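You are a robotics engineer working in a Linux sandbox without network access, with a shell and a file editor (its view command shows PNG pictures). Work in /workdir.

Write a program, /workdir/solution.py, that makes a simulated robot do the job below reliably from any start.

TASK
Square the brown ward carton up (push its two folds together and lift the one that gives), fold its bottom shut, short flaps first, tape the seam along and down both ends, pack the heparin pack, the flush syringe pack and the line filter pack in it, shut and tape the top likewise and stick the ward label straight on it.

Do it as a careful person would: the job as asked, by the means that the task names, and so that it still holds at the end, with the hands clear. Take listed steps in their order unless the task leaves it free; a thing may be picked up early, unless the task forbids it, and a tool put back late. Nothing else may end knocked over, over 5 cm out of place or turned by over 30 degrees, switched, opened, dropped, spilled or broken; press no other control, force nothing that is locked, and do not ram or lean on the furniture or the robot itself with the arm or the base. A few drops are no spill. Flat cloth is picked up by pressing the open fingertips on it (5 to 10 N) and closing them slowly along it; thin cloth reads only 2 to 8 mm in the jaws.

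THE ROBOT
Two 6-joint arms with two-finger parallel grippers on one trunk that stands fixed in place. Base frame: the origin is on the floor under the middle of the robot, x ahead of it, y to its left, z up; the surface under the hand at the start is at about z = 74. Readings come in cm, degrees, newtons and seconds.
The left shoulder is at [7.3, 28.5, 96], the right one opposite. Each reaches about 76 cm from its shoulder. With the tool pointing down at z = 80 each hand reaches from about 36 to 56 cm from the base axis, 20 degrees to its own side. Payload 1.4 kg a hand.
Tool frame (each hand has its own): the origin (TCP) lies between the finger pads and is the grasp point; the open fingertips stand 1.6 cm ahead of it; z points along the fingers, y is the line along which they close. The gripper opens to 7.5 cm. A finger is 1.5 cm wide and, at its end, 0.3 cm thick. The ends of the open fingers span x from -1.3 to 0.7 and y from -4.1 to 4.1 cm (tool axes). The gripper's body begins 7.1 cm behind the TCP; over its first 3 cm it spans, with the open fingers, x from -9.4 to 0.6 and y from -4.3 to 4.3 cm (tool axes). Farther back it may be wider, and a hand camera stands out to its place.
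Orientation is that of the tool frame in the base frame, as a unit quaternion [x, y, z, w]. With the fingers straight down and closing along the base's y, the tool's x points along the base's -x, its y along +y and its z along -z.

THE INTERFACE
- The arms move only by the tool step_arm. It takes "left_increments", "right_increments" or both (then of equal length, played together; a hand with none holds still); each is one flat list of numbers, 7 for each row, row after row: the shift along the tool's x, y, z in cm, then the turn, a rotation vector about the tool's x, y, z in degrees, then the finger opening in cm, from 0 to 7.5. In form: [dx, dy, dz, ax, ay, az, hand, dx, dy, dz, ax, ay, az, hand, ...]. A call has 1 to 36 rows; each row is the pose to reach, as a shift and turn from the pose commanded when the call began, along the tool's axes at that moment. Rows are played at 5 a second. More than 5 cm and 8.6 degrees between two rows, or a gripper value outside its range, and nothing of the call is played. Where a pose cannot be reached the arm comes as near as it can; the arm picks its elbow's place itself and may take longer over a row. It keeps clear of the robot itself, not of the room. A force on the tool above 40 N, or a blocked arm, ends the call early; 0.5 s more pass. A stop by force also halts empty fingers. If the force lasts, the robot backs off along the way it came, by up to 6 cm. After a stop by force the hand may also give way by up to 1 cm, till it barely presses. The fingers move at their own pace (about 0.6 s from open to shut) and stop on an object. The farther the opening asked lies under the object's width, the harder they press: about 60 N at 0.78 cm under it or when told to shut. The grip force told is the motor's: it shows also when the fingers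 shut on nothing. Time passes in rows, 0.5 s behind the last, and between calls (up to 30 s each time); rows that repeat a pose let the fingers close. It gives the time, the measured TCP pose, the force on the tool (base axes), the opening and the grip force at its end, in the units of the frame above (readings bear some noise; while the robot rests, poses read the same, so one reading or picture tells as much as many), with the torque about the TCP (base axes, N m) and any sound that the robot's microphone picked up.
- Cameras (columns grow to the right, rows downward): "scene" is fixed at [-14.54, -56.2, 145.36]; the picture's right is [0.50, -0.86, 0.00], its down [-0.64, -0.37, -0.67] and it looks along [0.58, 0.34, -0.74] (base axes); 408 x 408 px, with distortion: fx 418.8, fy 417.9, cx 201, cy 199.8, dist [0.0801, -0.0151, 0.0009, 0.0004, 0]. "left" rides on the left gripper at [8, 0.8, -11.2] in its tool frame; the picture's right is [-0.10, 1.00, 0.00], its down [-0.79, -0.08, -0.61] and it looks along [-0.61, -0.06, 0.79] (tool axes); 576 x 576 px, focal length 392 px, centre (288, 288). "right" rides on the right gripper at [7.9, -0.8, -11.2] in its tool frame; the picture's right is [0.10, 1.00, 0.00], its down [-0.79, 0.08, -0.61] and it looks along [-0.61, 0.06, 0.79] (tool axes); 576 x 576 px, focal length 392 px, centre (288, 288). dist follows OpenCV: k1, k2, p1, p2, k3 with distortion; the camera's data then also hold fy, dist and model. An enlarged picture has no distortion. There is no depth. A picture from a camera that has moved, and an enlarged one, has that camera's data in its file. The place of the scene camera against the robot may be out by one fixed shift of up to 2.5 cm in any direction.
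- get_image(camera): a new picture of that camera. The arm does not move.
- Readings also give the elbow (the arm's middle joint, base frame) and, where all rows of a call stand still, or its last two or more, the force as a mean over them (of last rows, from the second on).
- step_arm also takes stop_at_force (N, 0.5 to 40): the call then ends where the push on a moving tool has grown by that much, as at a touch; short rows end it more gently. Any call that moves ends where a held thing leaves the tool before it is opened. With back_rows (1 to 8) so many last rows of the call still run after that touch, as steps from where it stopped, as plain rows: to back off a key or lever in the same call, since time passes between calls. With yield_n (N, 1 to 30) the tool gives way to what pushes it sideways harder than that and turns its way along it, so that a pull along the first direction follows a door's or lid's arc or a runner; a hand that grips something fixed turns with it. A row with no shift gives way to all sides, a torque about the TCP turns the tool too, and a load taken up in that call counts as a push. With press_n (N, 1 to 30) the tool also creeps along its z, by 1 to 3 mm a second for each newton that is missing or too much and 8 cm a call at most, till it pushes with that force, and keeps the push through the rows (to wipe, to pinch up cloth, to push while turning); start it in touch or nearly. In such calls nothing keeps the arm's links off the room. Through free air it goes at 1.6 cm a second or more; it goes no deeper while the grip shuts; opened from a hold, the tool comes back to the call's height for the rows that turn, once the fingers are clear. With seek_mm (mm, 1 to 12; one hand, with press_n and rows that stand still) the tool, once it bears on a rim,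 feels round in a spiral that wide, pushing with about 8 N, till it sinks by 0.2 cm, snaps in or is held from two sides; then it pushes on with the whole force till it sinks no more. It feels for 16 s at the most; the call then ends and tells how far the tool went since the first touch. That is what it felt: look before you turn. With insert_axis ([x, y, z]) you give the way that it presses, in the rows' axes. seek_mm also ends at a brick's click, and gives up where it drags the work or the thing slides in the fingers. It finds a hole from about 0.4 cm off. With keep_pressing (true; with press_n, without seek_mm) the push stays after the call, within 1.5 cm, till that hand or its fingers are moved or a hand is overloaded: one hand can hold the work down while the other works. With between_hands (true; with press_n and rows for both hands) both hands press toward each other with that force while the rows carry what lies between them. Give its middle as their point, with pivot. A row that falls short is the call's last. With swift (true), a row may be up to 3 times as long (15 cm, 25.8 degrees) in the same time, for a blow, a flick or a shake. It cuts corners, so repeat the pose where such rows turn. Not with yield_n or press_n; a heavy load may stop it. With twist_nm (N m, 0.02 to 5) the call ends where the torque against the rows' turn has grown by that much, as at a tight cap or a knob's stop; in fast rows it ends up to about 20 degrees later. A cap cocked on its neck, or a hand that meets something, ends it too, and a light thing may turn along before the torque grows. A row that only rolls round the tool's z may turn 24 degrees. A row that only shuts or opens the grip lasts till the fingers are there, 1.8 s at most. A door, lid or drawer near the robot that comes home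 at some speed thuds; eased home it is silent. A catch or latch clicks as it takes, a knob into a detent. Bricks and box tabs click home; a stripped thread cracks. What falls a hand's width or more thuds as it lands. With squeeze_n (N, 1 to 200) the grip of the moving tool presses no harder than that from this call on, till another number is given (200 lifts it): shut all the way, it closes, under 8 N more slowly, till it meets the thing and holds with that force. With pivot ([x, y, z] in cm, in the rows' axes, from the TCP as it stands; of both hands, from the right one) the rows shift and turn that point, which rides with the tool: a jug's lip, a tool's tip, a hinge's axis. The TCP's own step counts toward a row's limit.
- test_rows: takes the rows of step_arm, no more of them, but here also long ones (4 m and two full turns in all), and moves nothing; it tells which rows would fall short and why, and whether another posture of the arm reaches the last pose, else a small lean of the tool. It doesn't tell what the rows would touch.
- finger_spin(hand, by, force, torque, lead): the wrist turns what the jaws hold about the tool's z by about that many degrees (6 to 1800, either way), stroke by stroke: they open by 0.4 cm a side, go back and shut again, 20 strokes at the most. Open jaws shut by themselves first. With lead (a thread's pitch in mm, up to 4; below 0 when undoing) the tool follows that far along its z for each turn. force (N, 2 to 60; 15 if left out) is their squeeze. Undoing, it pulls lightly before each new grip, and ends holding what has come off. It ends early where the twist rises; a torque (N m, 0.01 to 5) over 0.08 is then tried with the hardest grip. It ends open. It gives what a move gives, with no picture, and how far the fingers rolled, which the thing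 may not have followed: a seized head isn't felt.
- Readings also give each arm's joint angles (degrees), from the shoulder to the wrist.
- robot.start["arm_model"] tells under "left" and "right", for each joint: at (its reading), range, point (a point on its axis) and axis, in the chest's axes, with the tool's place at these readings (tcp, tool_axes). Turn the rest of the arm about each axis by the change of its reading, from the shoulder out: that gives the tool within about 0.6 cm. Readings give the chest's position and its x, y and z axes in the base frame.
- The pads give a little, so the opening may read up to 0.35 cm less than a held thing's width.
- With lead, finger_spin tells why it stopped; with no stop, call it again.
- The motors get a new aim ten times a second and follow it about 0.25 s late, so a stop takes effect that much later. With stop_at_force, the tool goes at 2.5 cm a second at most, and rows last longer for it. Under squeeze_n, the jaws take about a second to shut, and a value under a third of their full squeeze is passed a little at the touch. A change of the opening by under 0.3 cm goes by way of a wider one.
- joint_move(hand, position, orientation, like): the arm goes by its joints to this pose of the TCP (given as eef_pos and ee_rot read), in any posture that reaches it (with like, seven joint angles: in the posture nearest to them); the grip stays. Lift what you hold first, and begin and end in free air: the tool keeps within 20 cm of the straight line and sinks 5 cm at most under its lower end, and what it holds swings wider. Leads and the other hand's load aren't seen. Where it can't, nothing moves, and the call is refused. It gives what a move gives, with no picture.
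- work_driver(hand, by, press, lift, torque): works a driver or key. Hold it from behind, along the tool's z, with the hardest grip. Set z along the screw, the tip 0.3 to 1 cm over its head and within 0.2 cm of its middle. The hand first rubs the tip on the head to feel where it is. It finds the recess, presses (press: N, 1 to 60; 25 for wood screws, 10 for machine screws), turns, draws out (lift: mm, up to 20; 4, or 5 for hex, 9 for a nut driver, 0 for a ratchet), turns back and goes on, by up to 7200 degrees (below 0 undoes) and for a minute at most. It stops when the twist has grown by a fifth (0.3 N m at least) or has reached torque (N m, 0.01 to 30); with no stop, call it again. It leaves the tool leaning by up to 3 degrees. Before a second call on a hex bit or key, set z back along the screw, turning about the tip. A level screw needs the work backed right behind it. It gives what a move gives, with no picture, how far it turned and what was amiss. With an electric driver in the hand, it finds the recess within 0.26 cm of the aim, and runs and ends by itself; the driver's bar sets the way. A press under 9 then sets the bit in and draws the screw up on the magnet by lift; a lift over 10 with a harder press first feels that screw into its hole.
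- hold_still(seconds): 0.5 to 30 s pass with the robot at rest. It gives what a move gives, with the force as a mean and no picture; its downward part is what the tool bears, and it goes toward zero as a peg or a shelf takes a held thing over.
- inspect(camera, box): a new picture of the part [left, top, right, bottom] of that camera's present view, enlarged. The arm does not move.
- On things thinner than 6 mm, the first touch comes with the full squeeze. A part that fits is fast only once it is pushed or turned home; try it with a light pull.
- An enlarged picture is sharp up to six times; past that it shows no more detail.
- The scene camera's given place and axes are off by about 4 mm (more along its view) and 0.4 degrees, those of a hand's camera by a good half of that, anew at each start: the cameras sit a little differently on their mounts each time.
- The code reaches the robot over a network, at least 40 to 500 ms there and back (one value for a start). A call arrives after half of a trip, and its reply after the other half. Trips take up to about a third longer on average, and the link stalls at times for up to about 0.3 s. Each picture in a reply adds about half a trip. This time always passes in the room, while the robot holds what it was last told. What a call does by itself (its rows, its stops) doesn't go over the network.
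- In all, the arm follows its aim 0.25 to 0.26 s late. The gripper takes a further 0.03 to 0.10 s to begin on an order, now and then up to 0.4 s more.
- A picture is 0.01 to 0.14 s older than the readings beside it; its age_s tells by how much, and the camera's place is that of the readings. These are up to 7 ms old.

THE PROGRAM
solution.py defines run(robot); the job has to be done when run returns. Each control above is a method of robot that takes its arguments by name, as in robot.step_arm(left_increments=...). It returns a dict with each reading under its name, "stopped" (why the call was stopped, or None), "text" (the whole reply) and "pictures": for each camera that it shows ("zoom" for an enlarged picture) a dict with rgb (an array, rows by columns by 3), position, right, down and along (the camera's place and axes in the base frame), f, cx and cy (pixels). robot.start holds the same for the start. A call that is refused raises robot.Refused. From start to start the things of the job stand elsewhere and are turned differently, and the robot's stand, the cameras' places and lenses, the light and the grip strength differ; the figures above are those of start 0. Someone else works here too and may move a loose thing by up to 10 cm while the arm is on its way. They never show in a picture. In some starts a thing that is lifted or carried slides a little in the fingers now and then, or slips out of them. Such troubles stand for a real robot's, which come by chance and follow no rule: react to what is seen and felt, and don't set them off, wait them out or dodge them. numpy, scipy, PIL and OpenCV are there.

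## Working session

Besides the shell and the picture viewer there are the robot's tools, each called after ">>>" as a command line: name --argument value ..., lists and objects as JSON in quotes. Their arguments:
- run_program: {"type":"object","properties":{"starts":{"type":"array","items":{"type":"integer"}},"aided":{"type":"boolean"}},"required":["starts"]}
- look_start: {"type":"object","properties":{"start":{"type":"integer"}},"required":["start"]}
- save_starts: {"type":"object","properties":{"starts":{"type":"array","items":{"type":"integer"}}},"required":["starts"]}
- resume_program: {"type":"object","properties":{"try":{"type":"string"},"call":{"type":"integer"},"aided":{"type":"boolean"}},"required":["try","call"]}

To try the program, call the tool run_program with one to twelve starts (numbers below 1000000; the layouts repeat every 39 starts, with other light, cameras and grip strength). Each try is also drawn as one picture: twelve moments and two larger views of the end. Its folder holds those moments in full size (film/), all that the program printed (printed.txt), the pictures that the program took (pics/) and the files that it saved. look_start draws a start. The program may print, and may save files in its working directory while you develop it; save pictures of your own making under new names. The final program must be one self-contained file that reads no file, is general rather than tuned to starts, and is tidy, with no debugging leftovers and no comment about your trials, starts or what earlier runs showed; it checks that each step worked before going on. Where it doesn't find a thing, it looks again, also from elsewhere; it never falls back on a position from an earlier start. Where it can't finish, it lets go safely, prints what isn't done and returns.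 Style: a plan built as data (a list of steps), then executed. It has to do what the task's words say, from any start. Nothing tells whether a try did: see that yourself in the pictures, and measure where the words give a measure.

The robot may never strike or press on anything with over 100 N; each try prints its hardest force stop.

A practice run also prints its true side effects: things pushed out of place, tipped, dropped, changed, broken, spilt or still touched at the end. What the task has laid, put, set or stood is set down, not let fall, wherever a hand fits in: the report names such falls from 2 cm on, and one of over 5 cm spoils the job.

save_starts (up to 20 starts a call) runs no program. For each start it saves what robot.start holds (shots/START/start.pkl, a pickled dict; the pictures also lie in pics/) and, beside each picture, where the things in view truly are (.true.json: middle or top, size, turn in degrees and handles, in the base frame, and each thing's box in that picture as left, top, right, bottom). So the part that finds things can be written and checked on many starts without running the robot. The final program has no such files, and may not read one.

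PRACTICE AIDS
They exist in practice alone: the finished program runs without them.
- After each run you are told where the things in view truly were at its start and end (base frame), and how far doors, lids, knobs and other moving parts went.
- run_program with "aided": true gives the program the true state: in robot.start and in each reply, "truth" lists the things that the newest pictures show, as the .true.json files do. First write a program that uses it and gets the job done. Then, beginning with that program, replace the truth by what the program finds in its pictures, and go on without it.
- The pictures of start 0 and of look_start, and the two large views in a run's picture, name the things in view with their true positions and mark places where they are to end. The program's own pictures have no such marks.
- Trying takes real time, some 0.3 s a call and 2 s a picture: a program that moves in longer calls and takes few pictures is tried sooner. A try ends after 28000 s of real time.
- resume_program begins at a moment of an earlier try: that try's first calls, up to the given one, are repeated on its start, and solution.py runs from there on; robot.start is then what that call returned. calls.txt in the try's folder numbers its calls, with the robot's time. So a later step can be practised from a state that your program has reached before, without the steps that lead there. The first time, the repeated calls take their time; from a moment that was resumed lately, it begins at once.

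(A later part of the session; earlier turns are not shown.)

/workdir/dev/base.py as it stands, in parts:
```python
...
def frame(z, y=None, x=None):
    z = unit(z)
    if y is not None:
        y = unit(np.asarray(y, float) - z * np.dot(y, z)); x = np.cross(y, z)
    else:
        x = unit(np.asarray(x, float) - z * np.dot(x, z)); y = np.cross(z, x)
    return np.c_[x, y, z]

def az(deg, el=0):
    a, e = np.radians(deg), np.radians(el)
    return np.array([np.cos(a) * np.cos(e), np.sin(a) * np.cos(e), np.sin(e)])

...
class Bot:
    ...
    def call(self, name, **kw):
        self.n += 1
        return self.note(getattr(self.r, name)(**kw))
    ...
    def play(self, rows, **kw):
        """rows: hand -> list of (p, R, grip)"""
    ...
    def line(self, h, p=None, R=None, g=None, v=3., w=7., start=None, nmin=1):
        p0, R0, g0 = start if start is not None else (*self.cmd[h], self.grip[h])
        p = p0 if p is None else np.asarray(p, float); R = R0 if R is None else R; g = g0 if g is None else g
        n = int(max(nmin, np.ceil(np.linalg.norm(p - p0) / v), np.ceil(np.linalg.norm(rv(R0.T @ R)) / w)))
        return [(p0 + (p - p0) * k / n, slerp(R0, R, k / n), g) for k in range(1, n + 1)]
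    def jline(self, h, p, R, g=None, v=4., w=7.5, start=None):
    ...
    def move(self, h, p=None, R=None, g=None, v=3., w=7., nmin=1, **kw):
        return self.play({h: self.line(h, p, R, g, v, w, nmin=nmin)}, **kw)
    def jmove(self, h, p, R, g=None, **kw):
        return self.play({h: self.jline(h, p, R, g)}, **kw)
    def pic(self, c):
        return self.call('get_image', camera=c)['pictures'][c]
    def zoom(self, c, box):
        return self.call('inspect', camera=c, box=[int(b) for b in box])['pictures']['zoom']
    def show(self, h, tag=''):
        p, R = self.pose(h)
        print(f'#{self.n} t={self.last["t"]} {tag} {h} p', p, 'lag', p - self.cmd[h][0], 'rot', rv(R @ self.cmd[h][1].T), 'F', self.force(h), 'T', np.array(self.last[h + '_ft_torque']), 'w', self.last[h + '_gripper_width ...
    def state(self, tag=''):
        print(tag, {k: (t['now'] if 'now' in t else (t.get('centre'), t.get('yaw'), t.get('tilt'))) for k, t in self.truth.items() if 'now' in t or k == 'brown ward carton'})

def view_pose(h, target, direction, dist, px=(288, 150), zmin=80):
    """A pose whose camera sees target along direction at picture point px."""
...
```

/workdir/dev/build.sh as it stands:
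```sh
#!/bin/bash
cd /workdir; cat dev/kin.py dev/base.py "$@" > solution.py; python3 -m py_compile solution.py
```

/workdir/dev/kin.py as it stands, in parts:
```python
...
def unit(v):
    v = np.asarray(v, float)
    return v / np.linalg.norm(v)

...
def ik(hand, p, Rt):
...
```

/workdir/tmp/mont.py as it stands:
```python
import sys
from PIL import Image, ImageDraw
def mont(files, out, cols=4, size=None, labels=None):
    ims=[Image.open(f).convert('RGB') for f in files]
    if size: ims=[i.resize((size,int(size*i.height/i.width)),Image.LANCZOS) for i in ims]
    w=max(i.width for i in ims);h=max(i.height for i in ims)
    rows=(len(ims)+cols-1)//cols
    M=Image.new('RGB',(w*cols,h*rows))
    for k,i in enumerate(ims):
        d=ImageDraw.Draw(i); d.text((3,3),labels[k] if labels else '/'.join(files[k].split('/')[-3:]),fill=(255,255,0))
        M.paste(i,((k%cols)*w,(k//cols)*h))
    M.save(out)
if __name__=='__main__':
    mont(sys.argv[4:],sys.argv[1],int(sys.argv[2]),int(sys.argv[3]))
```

View /workdir/tmp/m.png

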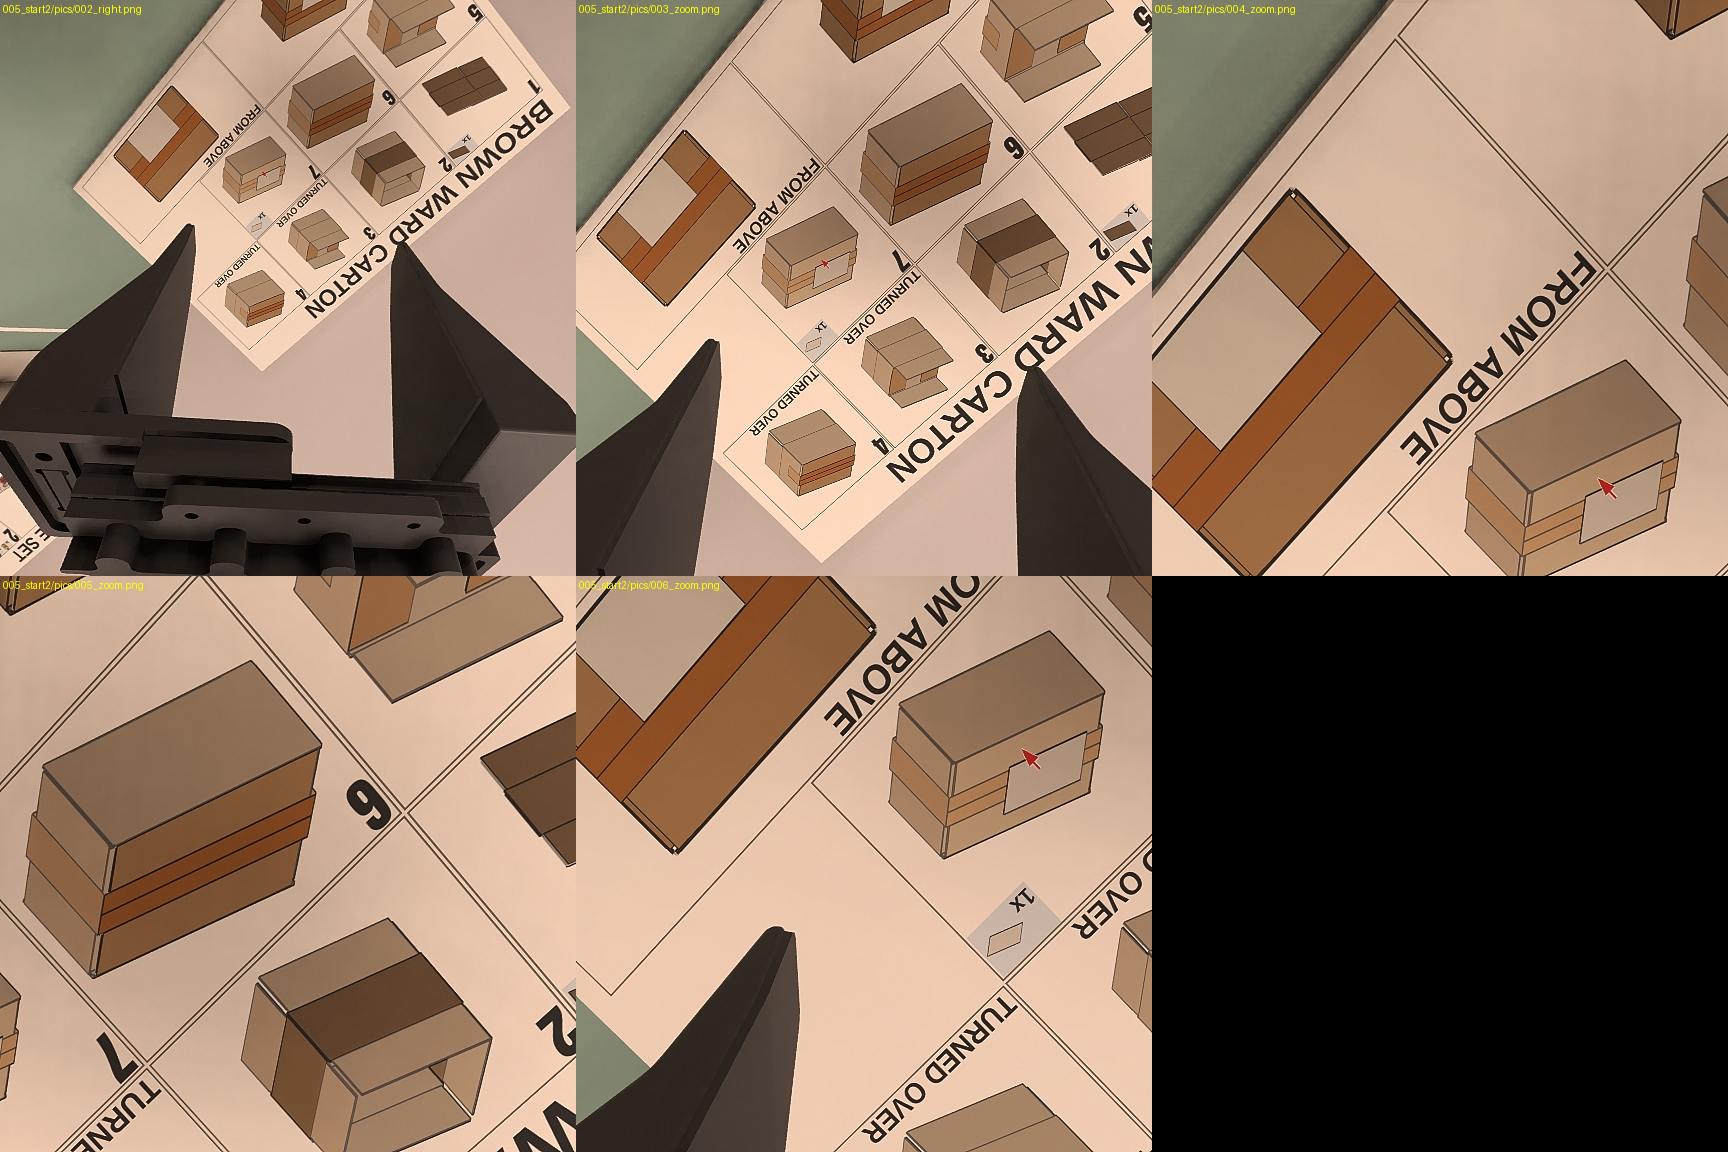

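View /workdir/tmp/m2.png

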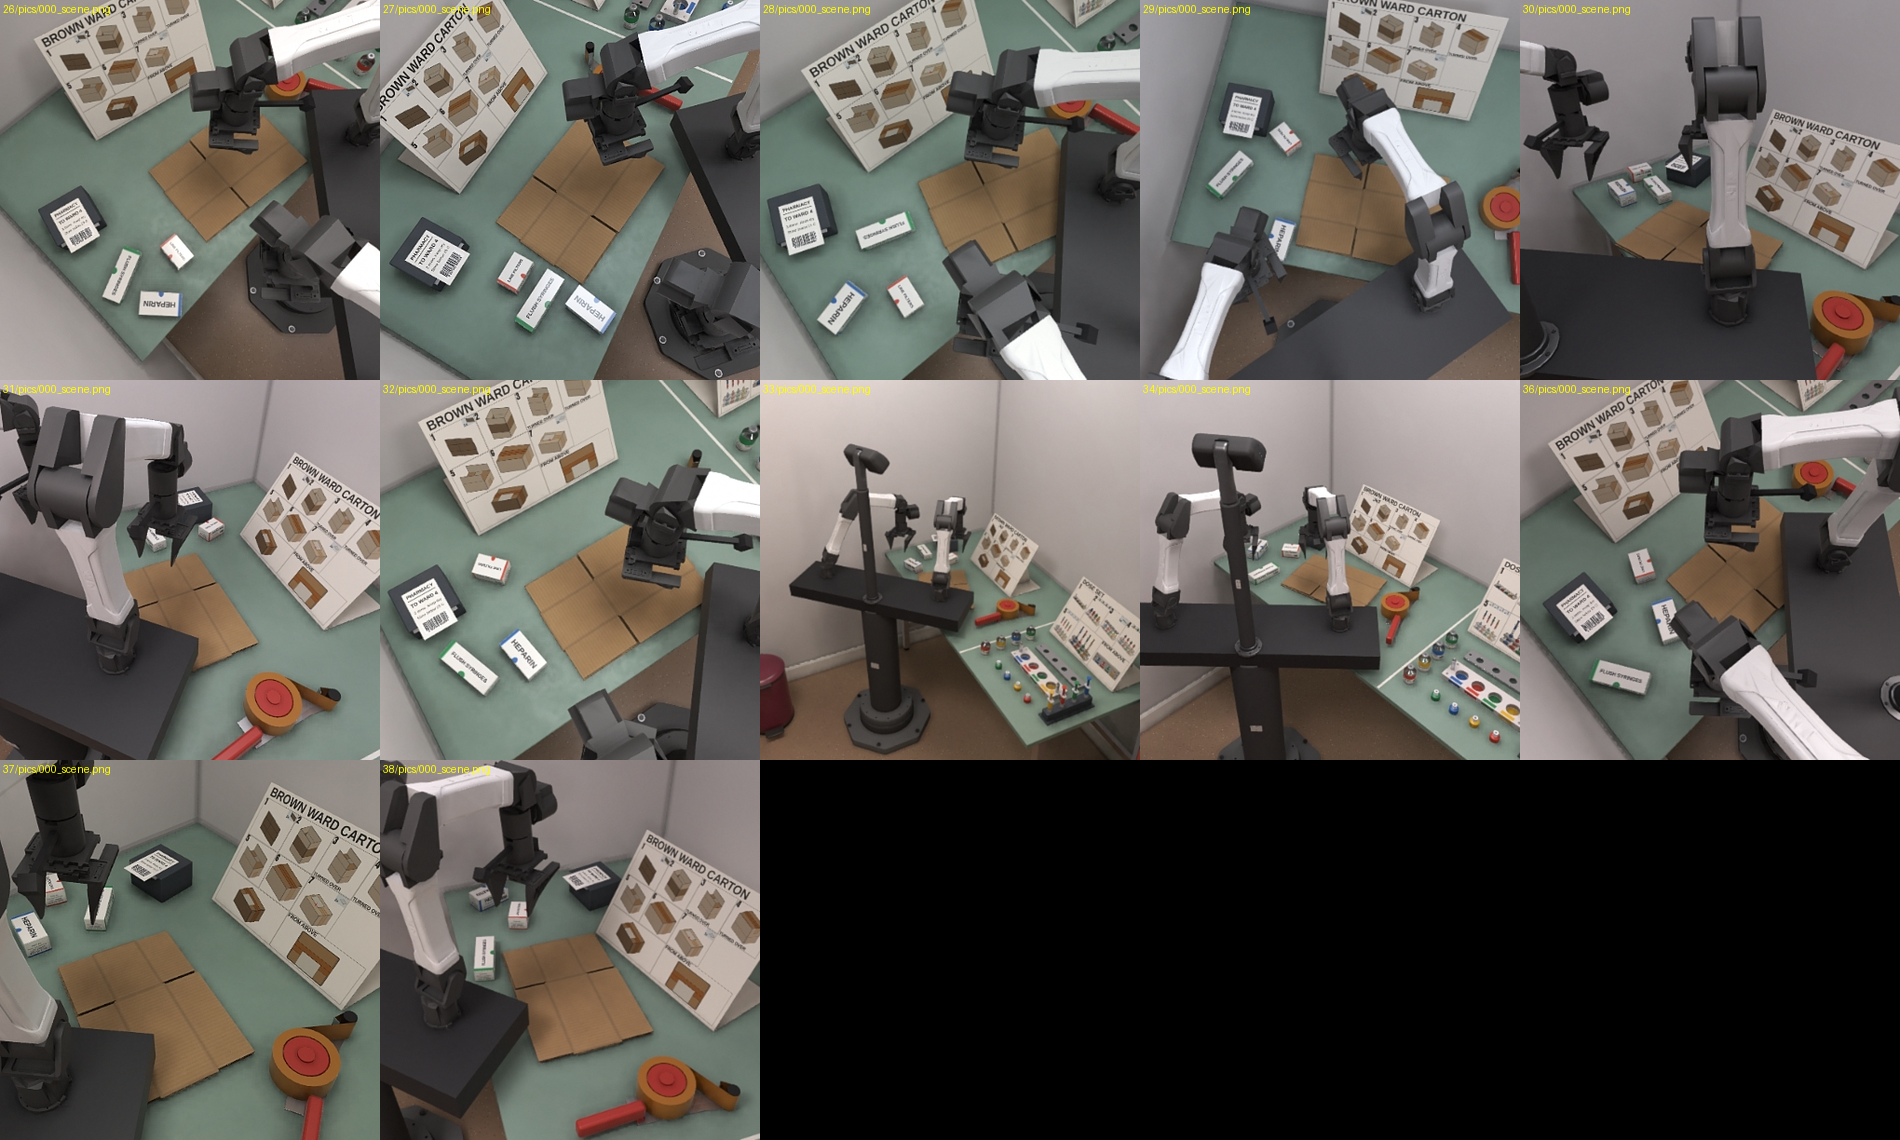

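View /workdir/tmp/m3.png

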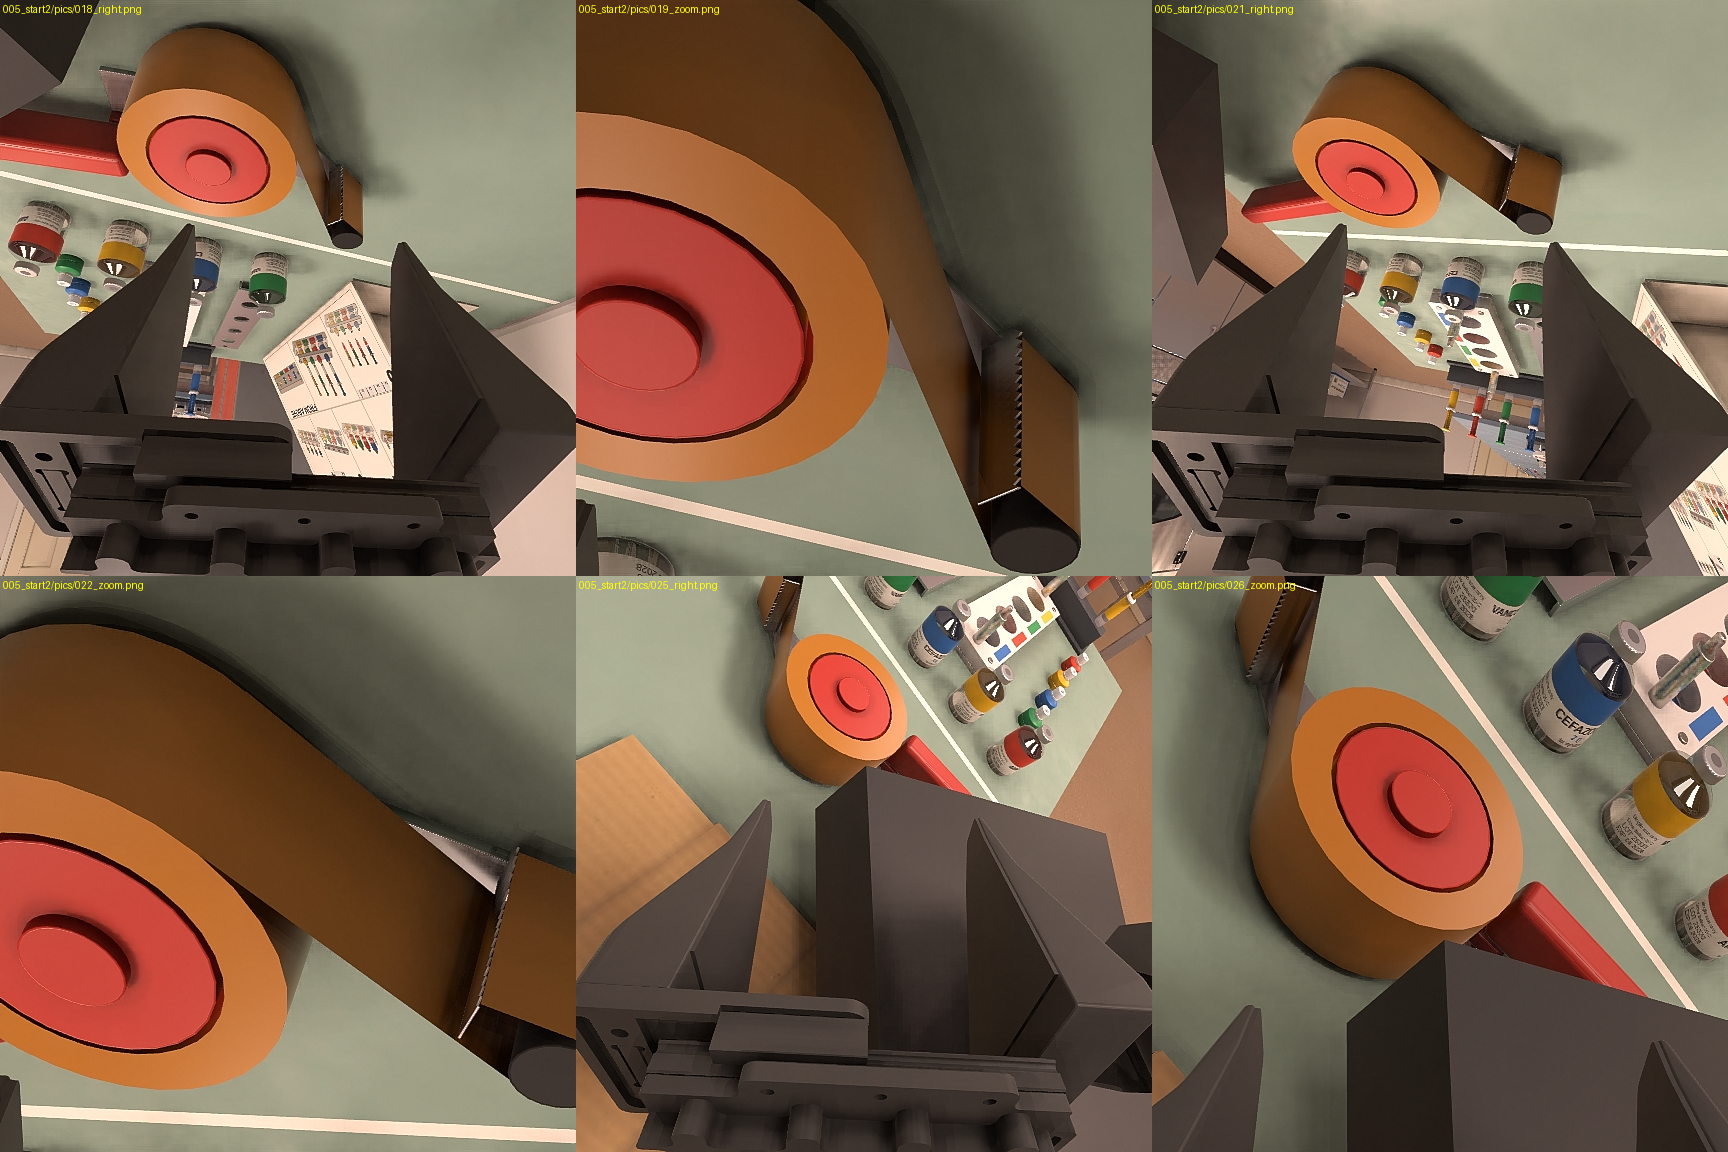

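```bash
cd /workdir; P=runs/005_start2/pics; python3 tmp/mont.py tmp/m2.png 3 576 $P/010*.png $P/011*.png $P/014*.png $P/015*.png $P/030*.png $P/031*.png
```

```text
(no output)
```

View /workdir/tmp/m2.png

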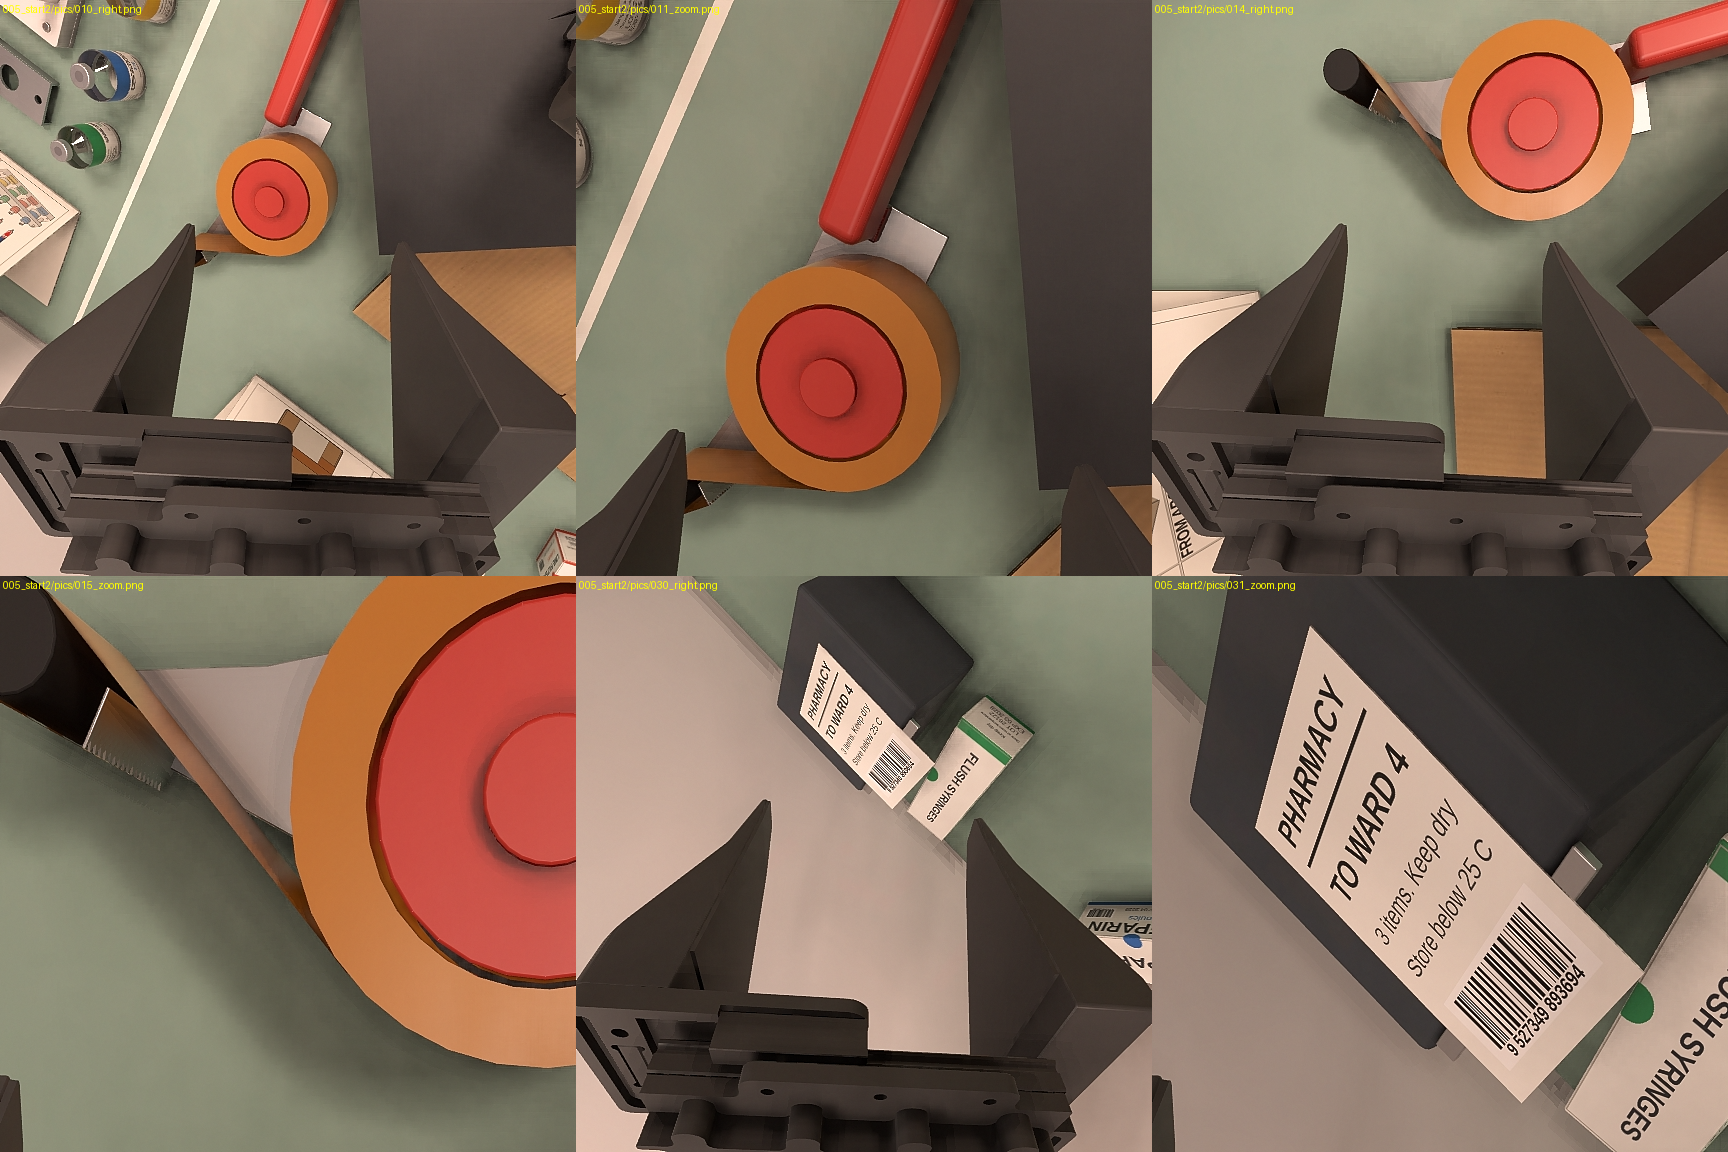

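```bash
cd /workdir; cat > dev/e2.py <<'E'
def run(robot):
    b=Bot(robot)
    P=np.array([42,5,92.])
    m,p,R=view_pose('right',P+[0,0,8],az(80,-5),38,px=(288,120),zmin=88); print(m,p)
    b.jmove('left',P,frame(-Z,y=az(80)))
    b.jmove('right',p,R)
    b.zoom('right',(138,0,438,300))
    b.move('left',R=frame(-Z,y=az(-10)))
    b.zoom('right',(138,0,438,300))
    b.move('left',g=0,nmin=4)
    b.zoom('right',(138,0,438,300))
    b.move('left',R=frame(-Z,y=az(35)))
    b.zoom('right',(138,0,438,300))
    b.move('left',R=frame(-Z,y=az(-100)))
    b.zoom('right',(138,0,438,300))
    b.move('left',g=7.5,nmin=4)
    b.zoom('right',(138,0,438,300))
    b.show('left');b.show('right')
E
dev/build.sh dev/e2.py
cat > tmp/rect.py <<'E'
import json,cv2,numpy as np
def load(f):
    d=json.load(open(f.replace('.png','.json')));p={k:np.array(v) if isinstance(v,list) else v for k,v in d.items()}
    p['rgb']=cv2.imread(f)[:,:,::-1];return p
def rect(p,o,ex,ey,xr,yr,s=30,grid=2):
    xs=np.arange(xr[0],xr[1],1/s);ys=np.arange(yr[1],yr[0],-1/s)
    P=np.array(o)+xs[None,:,None]*np.array(ex)+ys[:,None,None]*np.array(ey)
    d=P-p['position'];z=d@p['along']
    u=p['cx']+p['f']*(d@p['right'])/z;v=p['cy']+p['f']*(d@p['down'])/z
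    im=cv2.remap(np.ascontiguousarray(p['rgb'][:,:,::-1]),u.astype('f4'),v.astype('f4'),cv2.INTER_LINEAR)
    if grid:
      ov=im.copy()
      for x in range(int(np.ceil(xr[0]/grid))*grid,int(xr[1]),grid):
        c=int((x-xr[0])*s);cv2.line(ov,(c,0),(c,len(ys)),(255,255,0),1);cv2.putText(im,str(x),(c+2,12),0,.4,(0,255,255));cv2.putText(ov,str(x),(c+2,12),0,.4,(0,255,255))
      for y in range(int(np.ceil(yr[0]/grid))*grid,int(yr[1]),grid):
        c=int((yr[1]-y)*s);cv2.line(ov,(0,c),(len(xs),c),(255,255,0),1);cv2.putText(im,str(y),(2,c-2),0,.4,(0,255,255));cv2.putText(ov,str(y),(2,c-2),0,.4,(0,255,255))
      im=cv2.addWeighted(im,.7,ov,.3,0)
    return im
E
python3 - <<'E'
import sys;sys.path.insert(0,'tmp')
from rect import *
a=np.radians(-35);ex=[np.cos(a),np.sin(a),0];ey=[-np.sin(a),np.cos(a),0]
ims=[rect(load('runs/005_start2/pics/'+f),[9.5,-52.1,z],ex,ey,(-18,20),(-9,9),22) for f,z in (('014_right.png',79.4),('010_right.png',78.5),('018_right.png',79.4),('014_right.png',74.2))]
cv2.imwrite('tmp/m.png',np.vstack([np.hstack(ims[:2]),np.hstack(ims[2:])]))
E
```

```text
(no output)
```

>>> run_program --starts '[19]'

```text
start 19: the program ran to its end; ended at 19 s after 13 calls; force stops 0; side effects: none; picture: runs/006_start19/film.png
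truly, at the start (base frame, cm): brown ward carton middle [39.7, -24.2, 74.2], turned -135.0 degrees; heparin pack middle [55.3, -10.5, 76.1], turned -167.0 degrees; brown ward carton inside top [36.4, -20.9, 81.8], turned -135.0 degrees; flush syringe pack middle [61.9, -1.4, 75.8], turned -34.0 degrees; line filter pack middle [65.9, -22.2, 76.0], turned 118.0 degrees; ward label middle [73.7, -14.3, 81.5], turned -135.0 degrees; brown ward carton back wall middle [29.1, -34.8, 75.1], turned to 178.0 degrees (shut 90.0, open 0.0); brown ward carton back bottom flap middle [22.7, -28.3, 75.1], turned to 0.0 degrees (shut 90.0, open 0.0); brown ward carton left bottom flap middle [36.0, -15.5, 74.8], turned to 0.0 degrees (shut 90.0, open 0.0); brown ward carton back top flap middle [35.6, -41.2, 75.1], turned to 0.0 degrees (shut 90.0, open 0.0); brown ward carton front bottom flap middle [33.3, -17.7, 74.2], turned to 0.0 degrees (shut 90.0, open 0.0); brown ward carton left wall middle [42.2, -21.7, 74.8], turned to 2.0 degrees (shut 90.0, open 0.0); brown ward carton front top flap middle [46.2, -30.7, 74.2], turned to 0.0 degrees (shut 90.0, open 0.0); brown ward carton left top flap middle [48.4, -27.9, 74.8], turned to 0.0 degrees (shut 90.0, open 0.0); red tape gun middle [13.1, -55.7, 76.9], turned -35.0 degrees
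truly, at the end (base frame, cm): brown ward carton middle [39.7, -24.2, 74.2], turned -135.0 degrees; heparin pack middle [55.3, -10.5, 76.1], turned -167.0 degrees; brown ward carton inside top [36.4, -20.9, 81.8], turned -135.0 degrees; flush syringe pack middle [61.9, -1.4, 75.8], turned -34.0 degrees; line filter pack middle [65.9, -22.2, 76.0], turned 118.0 degrees; ward label middle [73.7, -14.3, 81.5], turned -135.0 degrees; brown ward carton left bottom flap middle [36.0, -15.5, 74.8], turned to 0.0 degrees (shut 90.0, open 0.0); brown ward carton front bottom flap middle [33.3, -17.7, 74.2], turned to 0.0 degrees (shut 90.0, open 0.0); brown ward carton left wall middle [42.2, -21.7, 74.8], turned to 2.0 degrees (shut 90.0, open 0.0); brown ward carton back bottom flap middle [22.7, -28.3, 75.1], turned to 0.0 degrees (shut 90.0, open 0.0); brown ward carton left top flap middle [48.4, -27.9, 74.8], turned to 0.0 degrees (shut 90.0, open 0.0); brown ward carton back wall middle [29.1, -34.8, 75.1], turned to 178.0 degrees (shut 90.0, open 0.0); brown ward carton front top flap middle [46.2, -30.7, 74.2], turned to 0.0 degrees (shut 90.0, open 0.0); brown ward carton back top flap middle [35.6, -41.2, 75.1], turned to 0.0 degrees (shut 90.0, open 0.0); label feeder middle [75.5, -16.1, 77.7], turned -135.0 degrees
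truly, parts that move: brown ward carton back wall turns from 90 (shut) to 0 (open) degrees: 178 at the start, 178 to 178 on the way, 178 at the end; brown ward carton back bottom flap turns from 90 (shut) to 0 (open) degrees: 0 at the start, 0 to 0 on the way, 0 at the end; brown ward carton left bottom flap turns from 90 (shut) to 0 (open) degrees: 0 at the start, 0 to 0 on the way, 0 at the end; brown ward carton back top flap turns from 90 (shut) to 0 (open) degrees: 0 at the start, 0 to 0 on the way, 0 at the end; brown ward carton front bottom flap turns from 90 (shut) to 0 (open) degrees: 0 at the start, 0 to 0 on the way, 0 at the end; brown ward carton left wall turns from 90 (shut) to 0 (open) degrees: 2 at the start, 2 to 2 on the way, 2 at the end; brown ward carton front top flap turns from 90 (shut) to 0 (open) degrees: 0 at the start, 0 to 0 on the way, 0 at the end; brown ward carton left top flap turns from 90 (shut) to 0 (open) degrees: 0 at the start, 0 to 0 on the way, 0 at the end
19.145466318904553 [ 34.59 -18.83 105.96]
#13 t=19.4  left p [41.97  4.91 92.05] lag [-0.03 -0.09  0.05] rot [-0.  -0.  32.5] F [-0.75  0.48 -0.27] T [0.   0.01 0.03] w 7.49 0.1 q [  40.   33.   75.   72.   90. -118.]
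#13 t=19.4  right p [ 34.64 -18.85 105.82] lag [ 0.05 -0.02 -0.14] rot [-0.13  0.26 -0.15] F [-0.03  0.23  0.22] T [ 0.01  0.05 -0.03] w 7.49 0.0 q [ -6. -24. 129.  35.  21. -84.]
```

View /workdir/tmp/m.png

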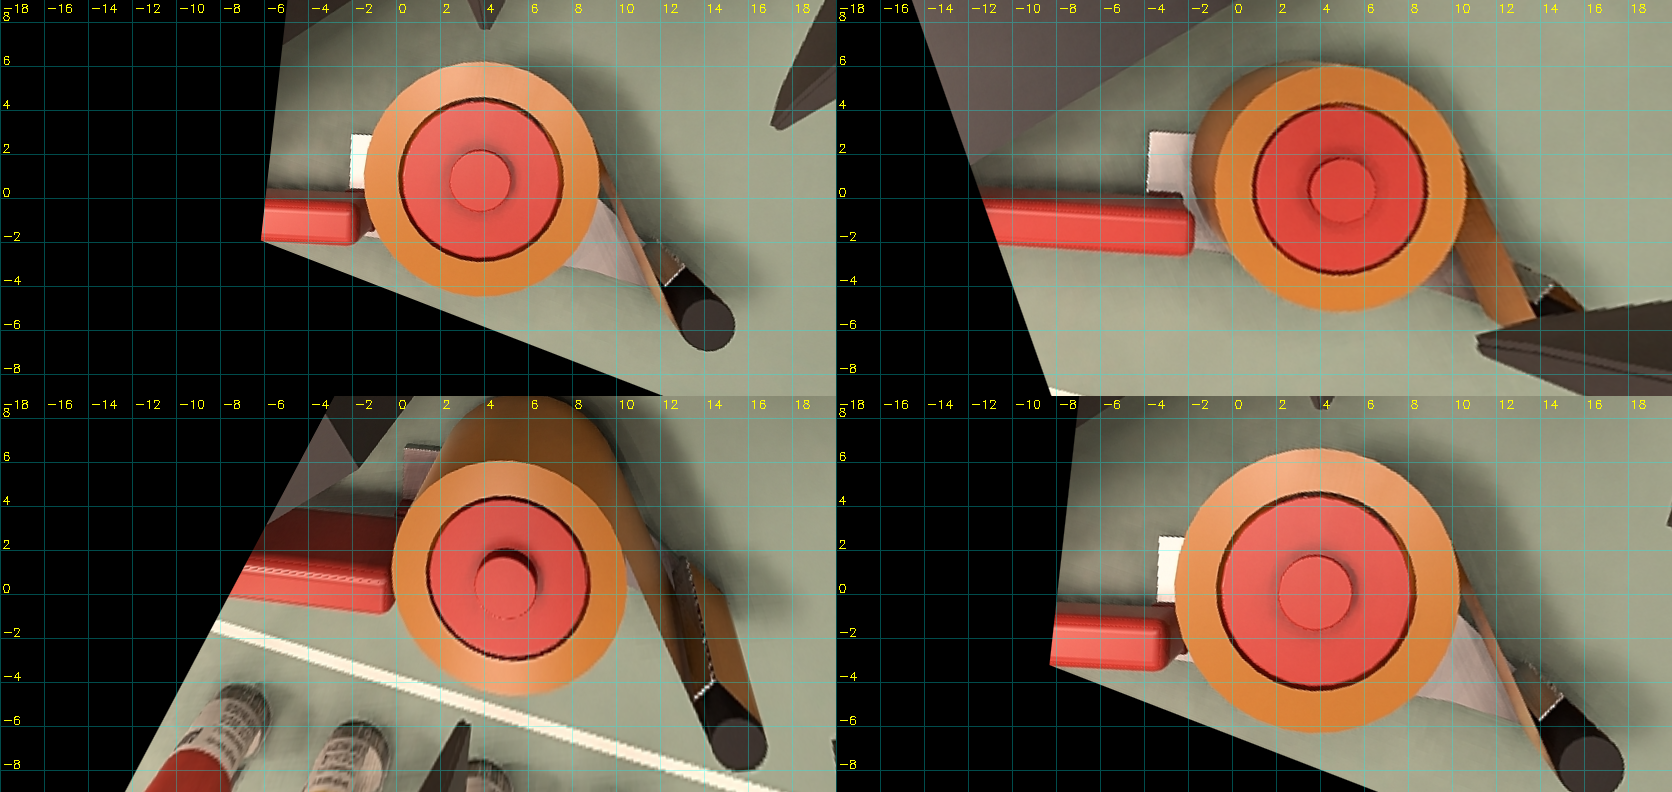

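```bash
cd /workdir; cat > tmp/last.sh <<'E'
#!/bin/bash
# usage: last.sh cols size pattern...   montage of the newest run's pictures
cd /workdir; R=$(ls -d runs/* | sort -V | tail -1); c=$1; s=$2; shift 2; F=""
for p in "$@"; do F="$F $(ls $R/pics/$p.png 2>/dev/null | grep -v /000_)"; done
python3 tmp/mont.py tmp/m.png $c $s $F
E
chmod +x tmp/last.sh; tmp/last.sh 3 576 '*zoom'
```

```text
(no output)
```

View /workdir/tmp/m.png

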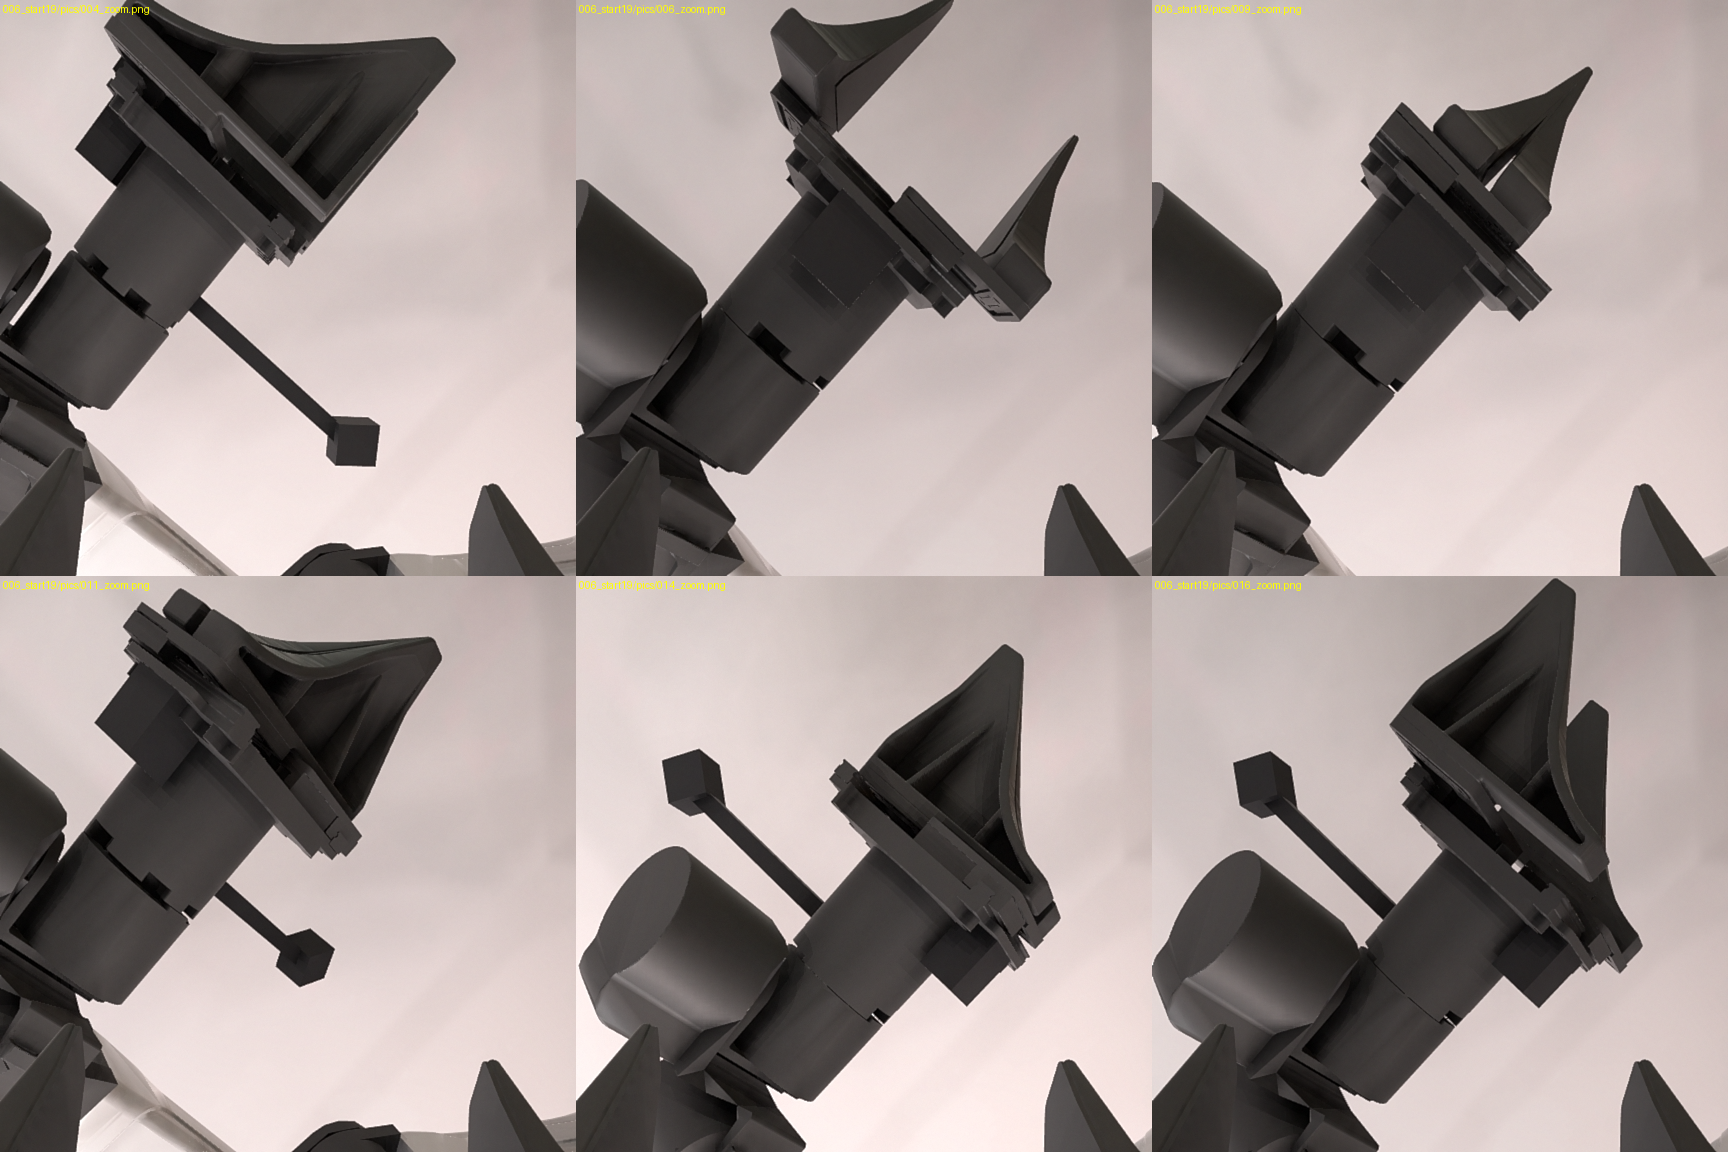

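```bash
cd /workdir; cat > dev/e3.py <<'E'
def best_frame(h,p,z,y):
    c=[frame(z,y=s*np.asarray(y)) for s in (1,-1)]
    return max(c,key=lambda R: ik(h,p,R)[1])
def run(robot):
    b=Bot(robot); T=b.truth
    C=np.array(T['brown ward carton']['centre']); C[2]=74; u=az(T['brown ward carton']['yaw']+180); v=np.cross(Z,u)
    far=C+u*11; near=C-u*25.9; hinge=C-u*11
    zl=unit(az(-75,-45)); Rl=best_frame('left',far,zl,u)
    zr=unit(u*.5-Z*.87); Rr=best_frame('right',near,zr,u)
    tip=np.array([-.3,0,1.6])
    L=lambda P: P-Rl@tip
    Q=lambda P: P-Rr@tip
    print(ik('left',L(far),Rl),ik('right',Q(near),Rr),Rl,Rr)
    b.play({'left':b.jline('left',L(far+u*2.2+Z*12),Rl,0),'right':b.jline('right',Q(near-u*2+Z*18),Rr,0)})
    b.play({'left':b.line('left',L(far+u*2.2+Z*3)),'right':b.line('right',Q(near-u*2+Z*3))})
    b.pic('scene')
    for z in (2,1.5,1,.5,0,-.5,-1):
        b.play({'left':b.line('left',L(far+u*2.2+Z*z),nmin=2),'right':b.line('right',Q(near-u*2+Z*z),nmin=2)})
        b.show('left',z);b.show('right',z)
    b.pic('left');b.pic('right')
    for d in (-1,0,1,2):
        b.play({'left':b.line('left',L(far-u*(d-.5)-Z*.3),nmin=3),'right':b.line('right',Q(near+u*d-Z*.3),nmin=3)})
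        b.show('left',d);b.show('right',d);b.state()
    b.pic('left');b.pic('right')
    for a in (3,6,10,20,35,50,70,90,105):
        P=hinge+(-u*np.cos(np.radians(a))+Z*np.sin(np.radians(a)))*14.9+u*2
        b.move('right',Q(P),v=.7)
        b.show('left',a);b.show('right',a);b.state()
    b.pic('scene')
    for a in (90,80,70,60,50):
        P=hinge+(-u*np.cos(np.radians(a))+Z*np.sin(np.radians(a)))*14.9
        b.move('right',Q(P),v=.7)
        b.show('right',a);b.state()
    b.pic('scene')
    b.call('hold_still',seconds=10);b.state()
E
dev/build.sh dev/e3.py
```

```text
(no output)
```

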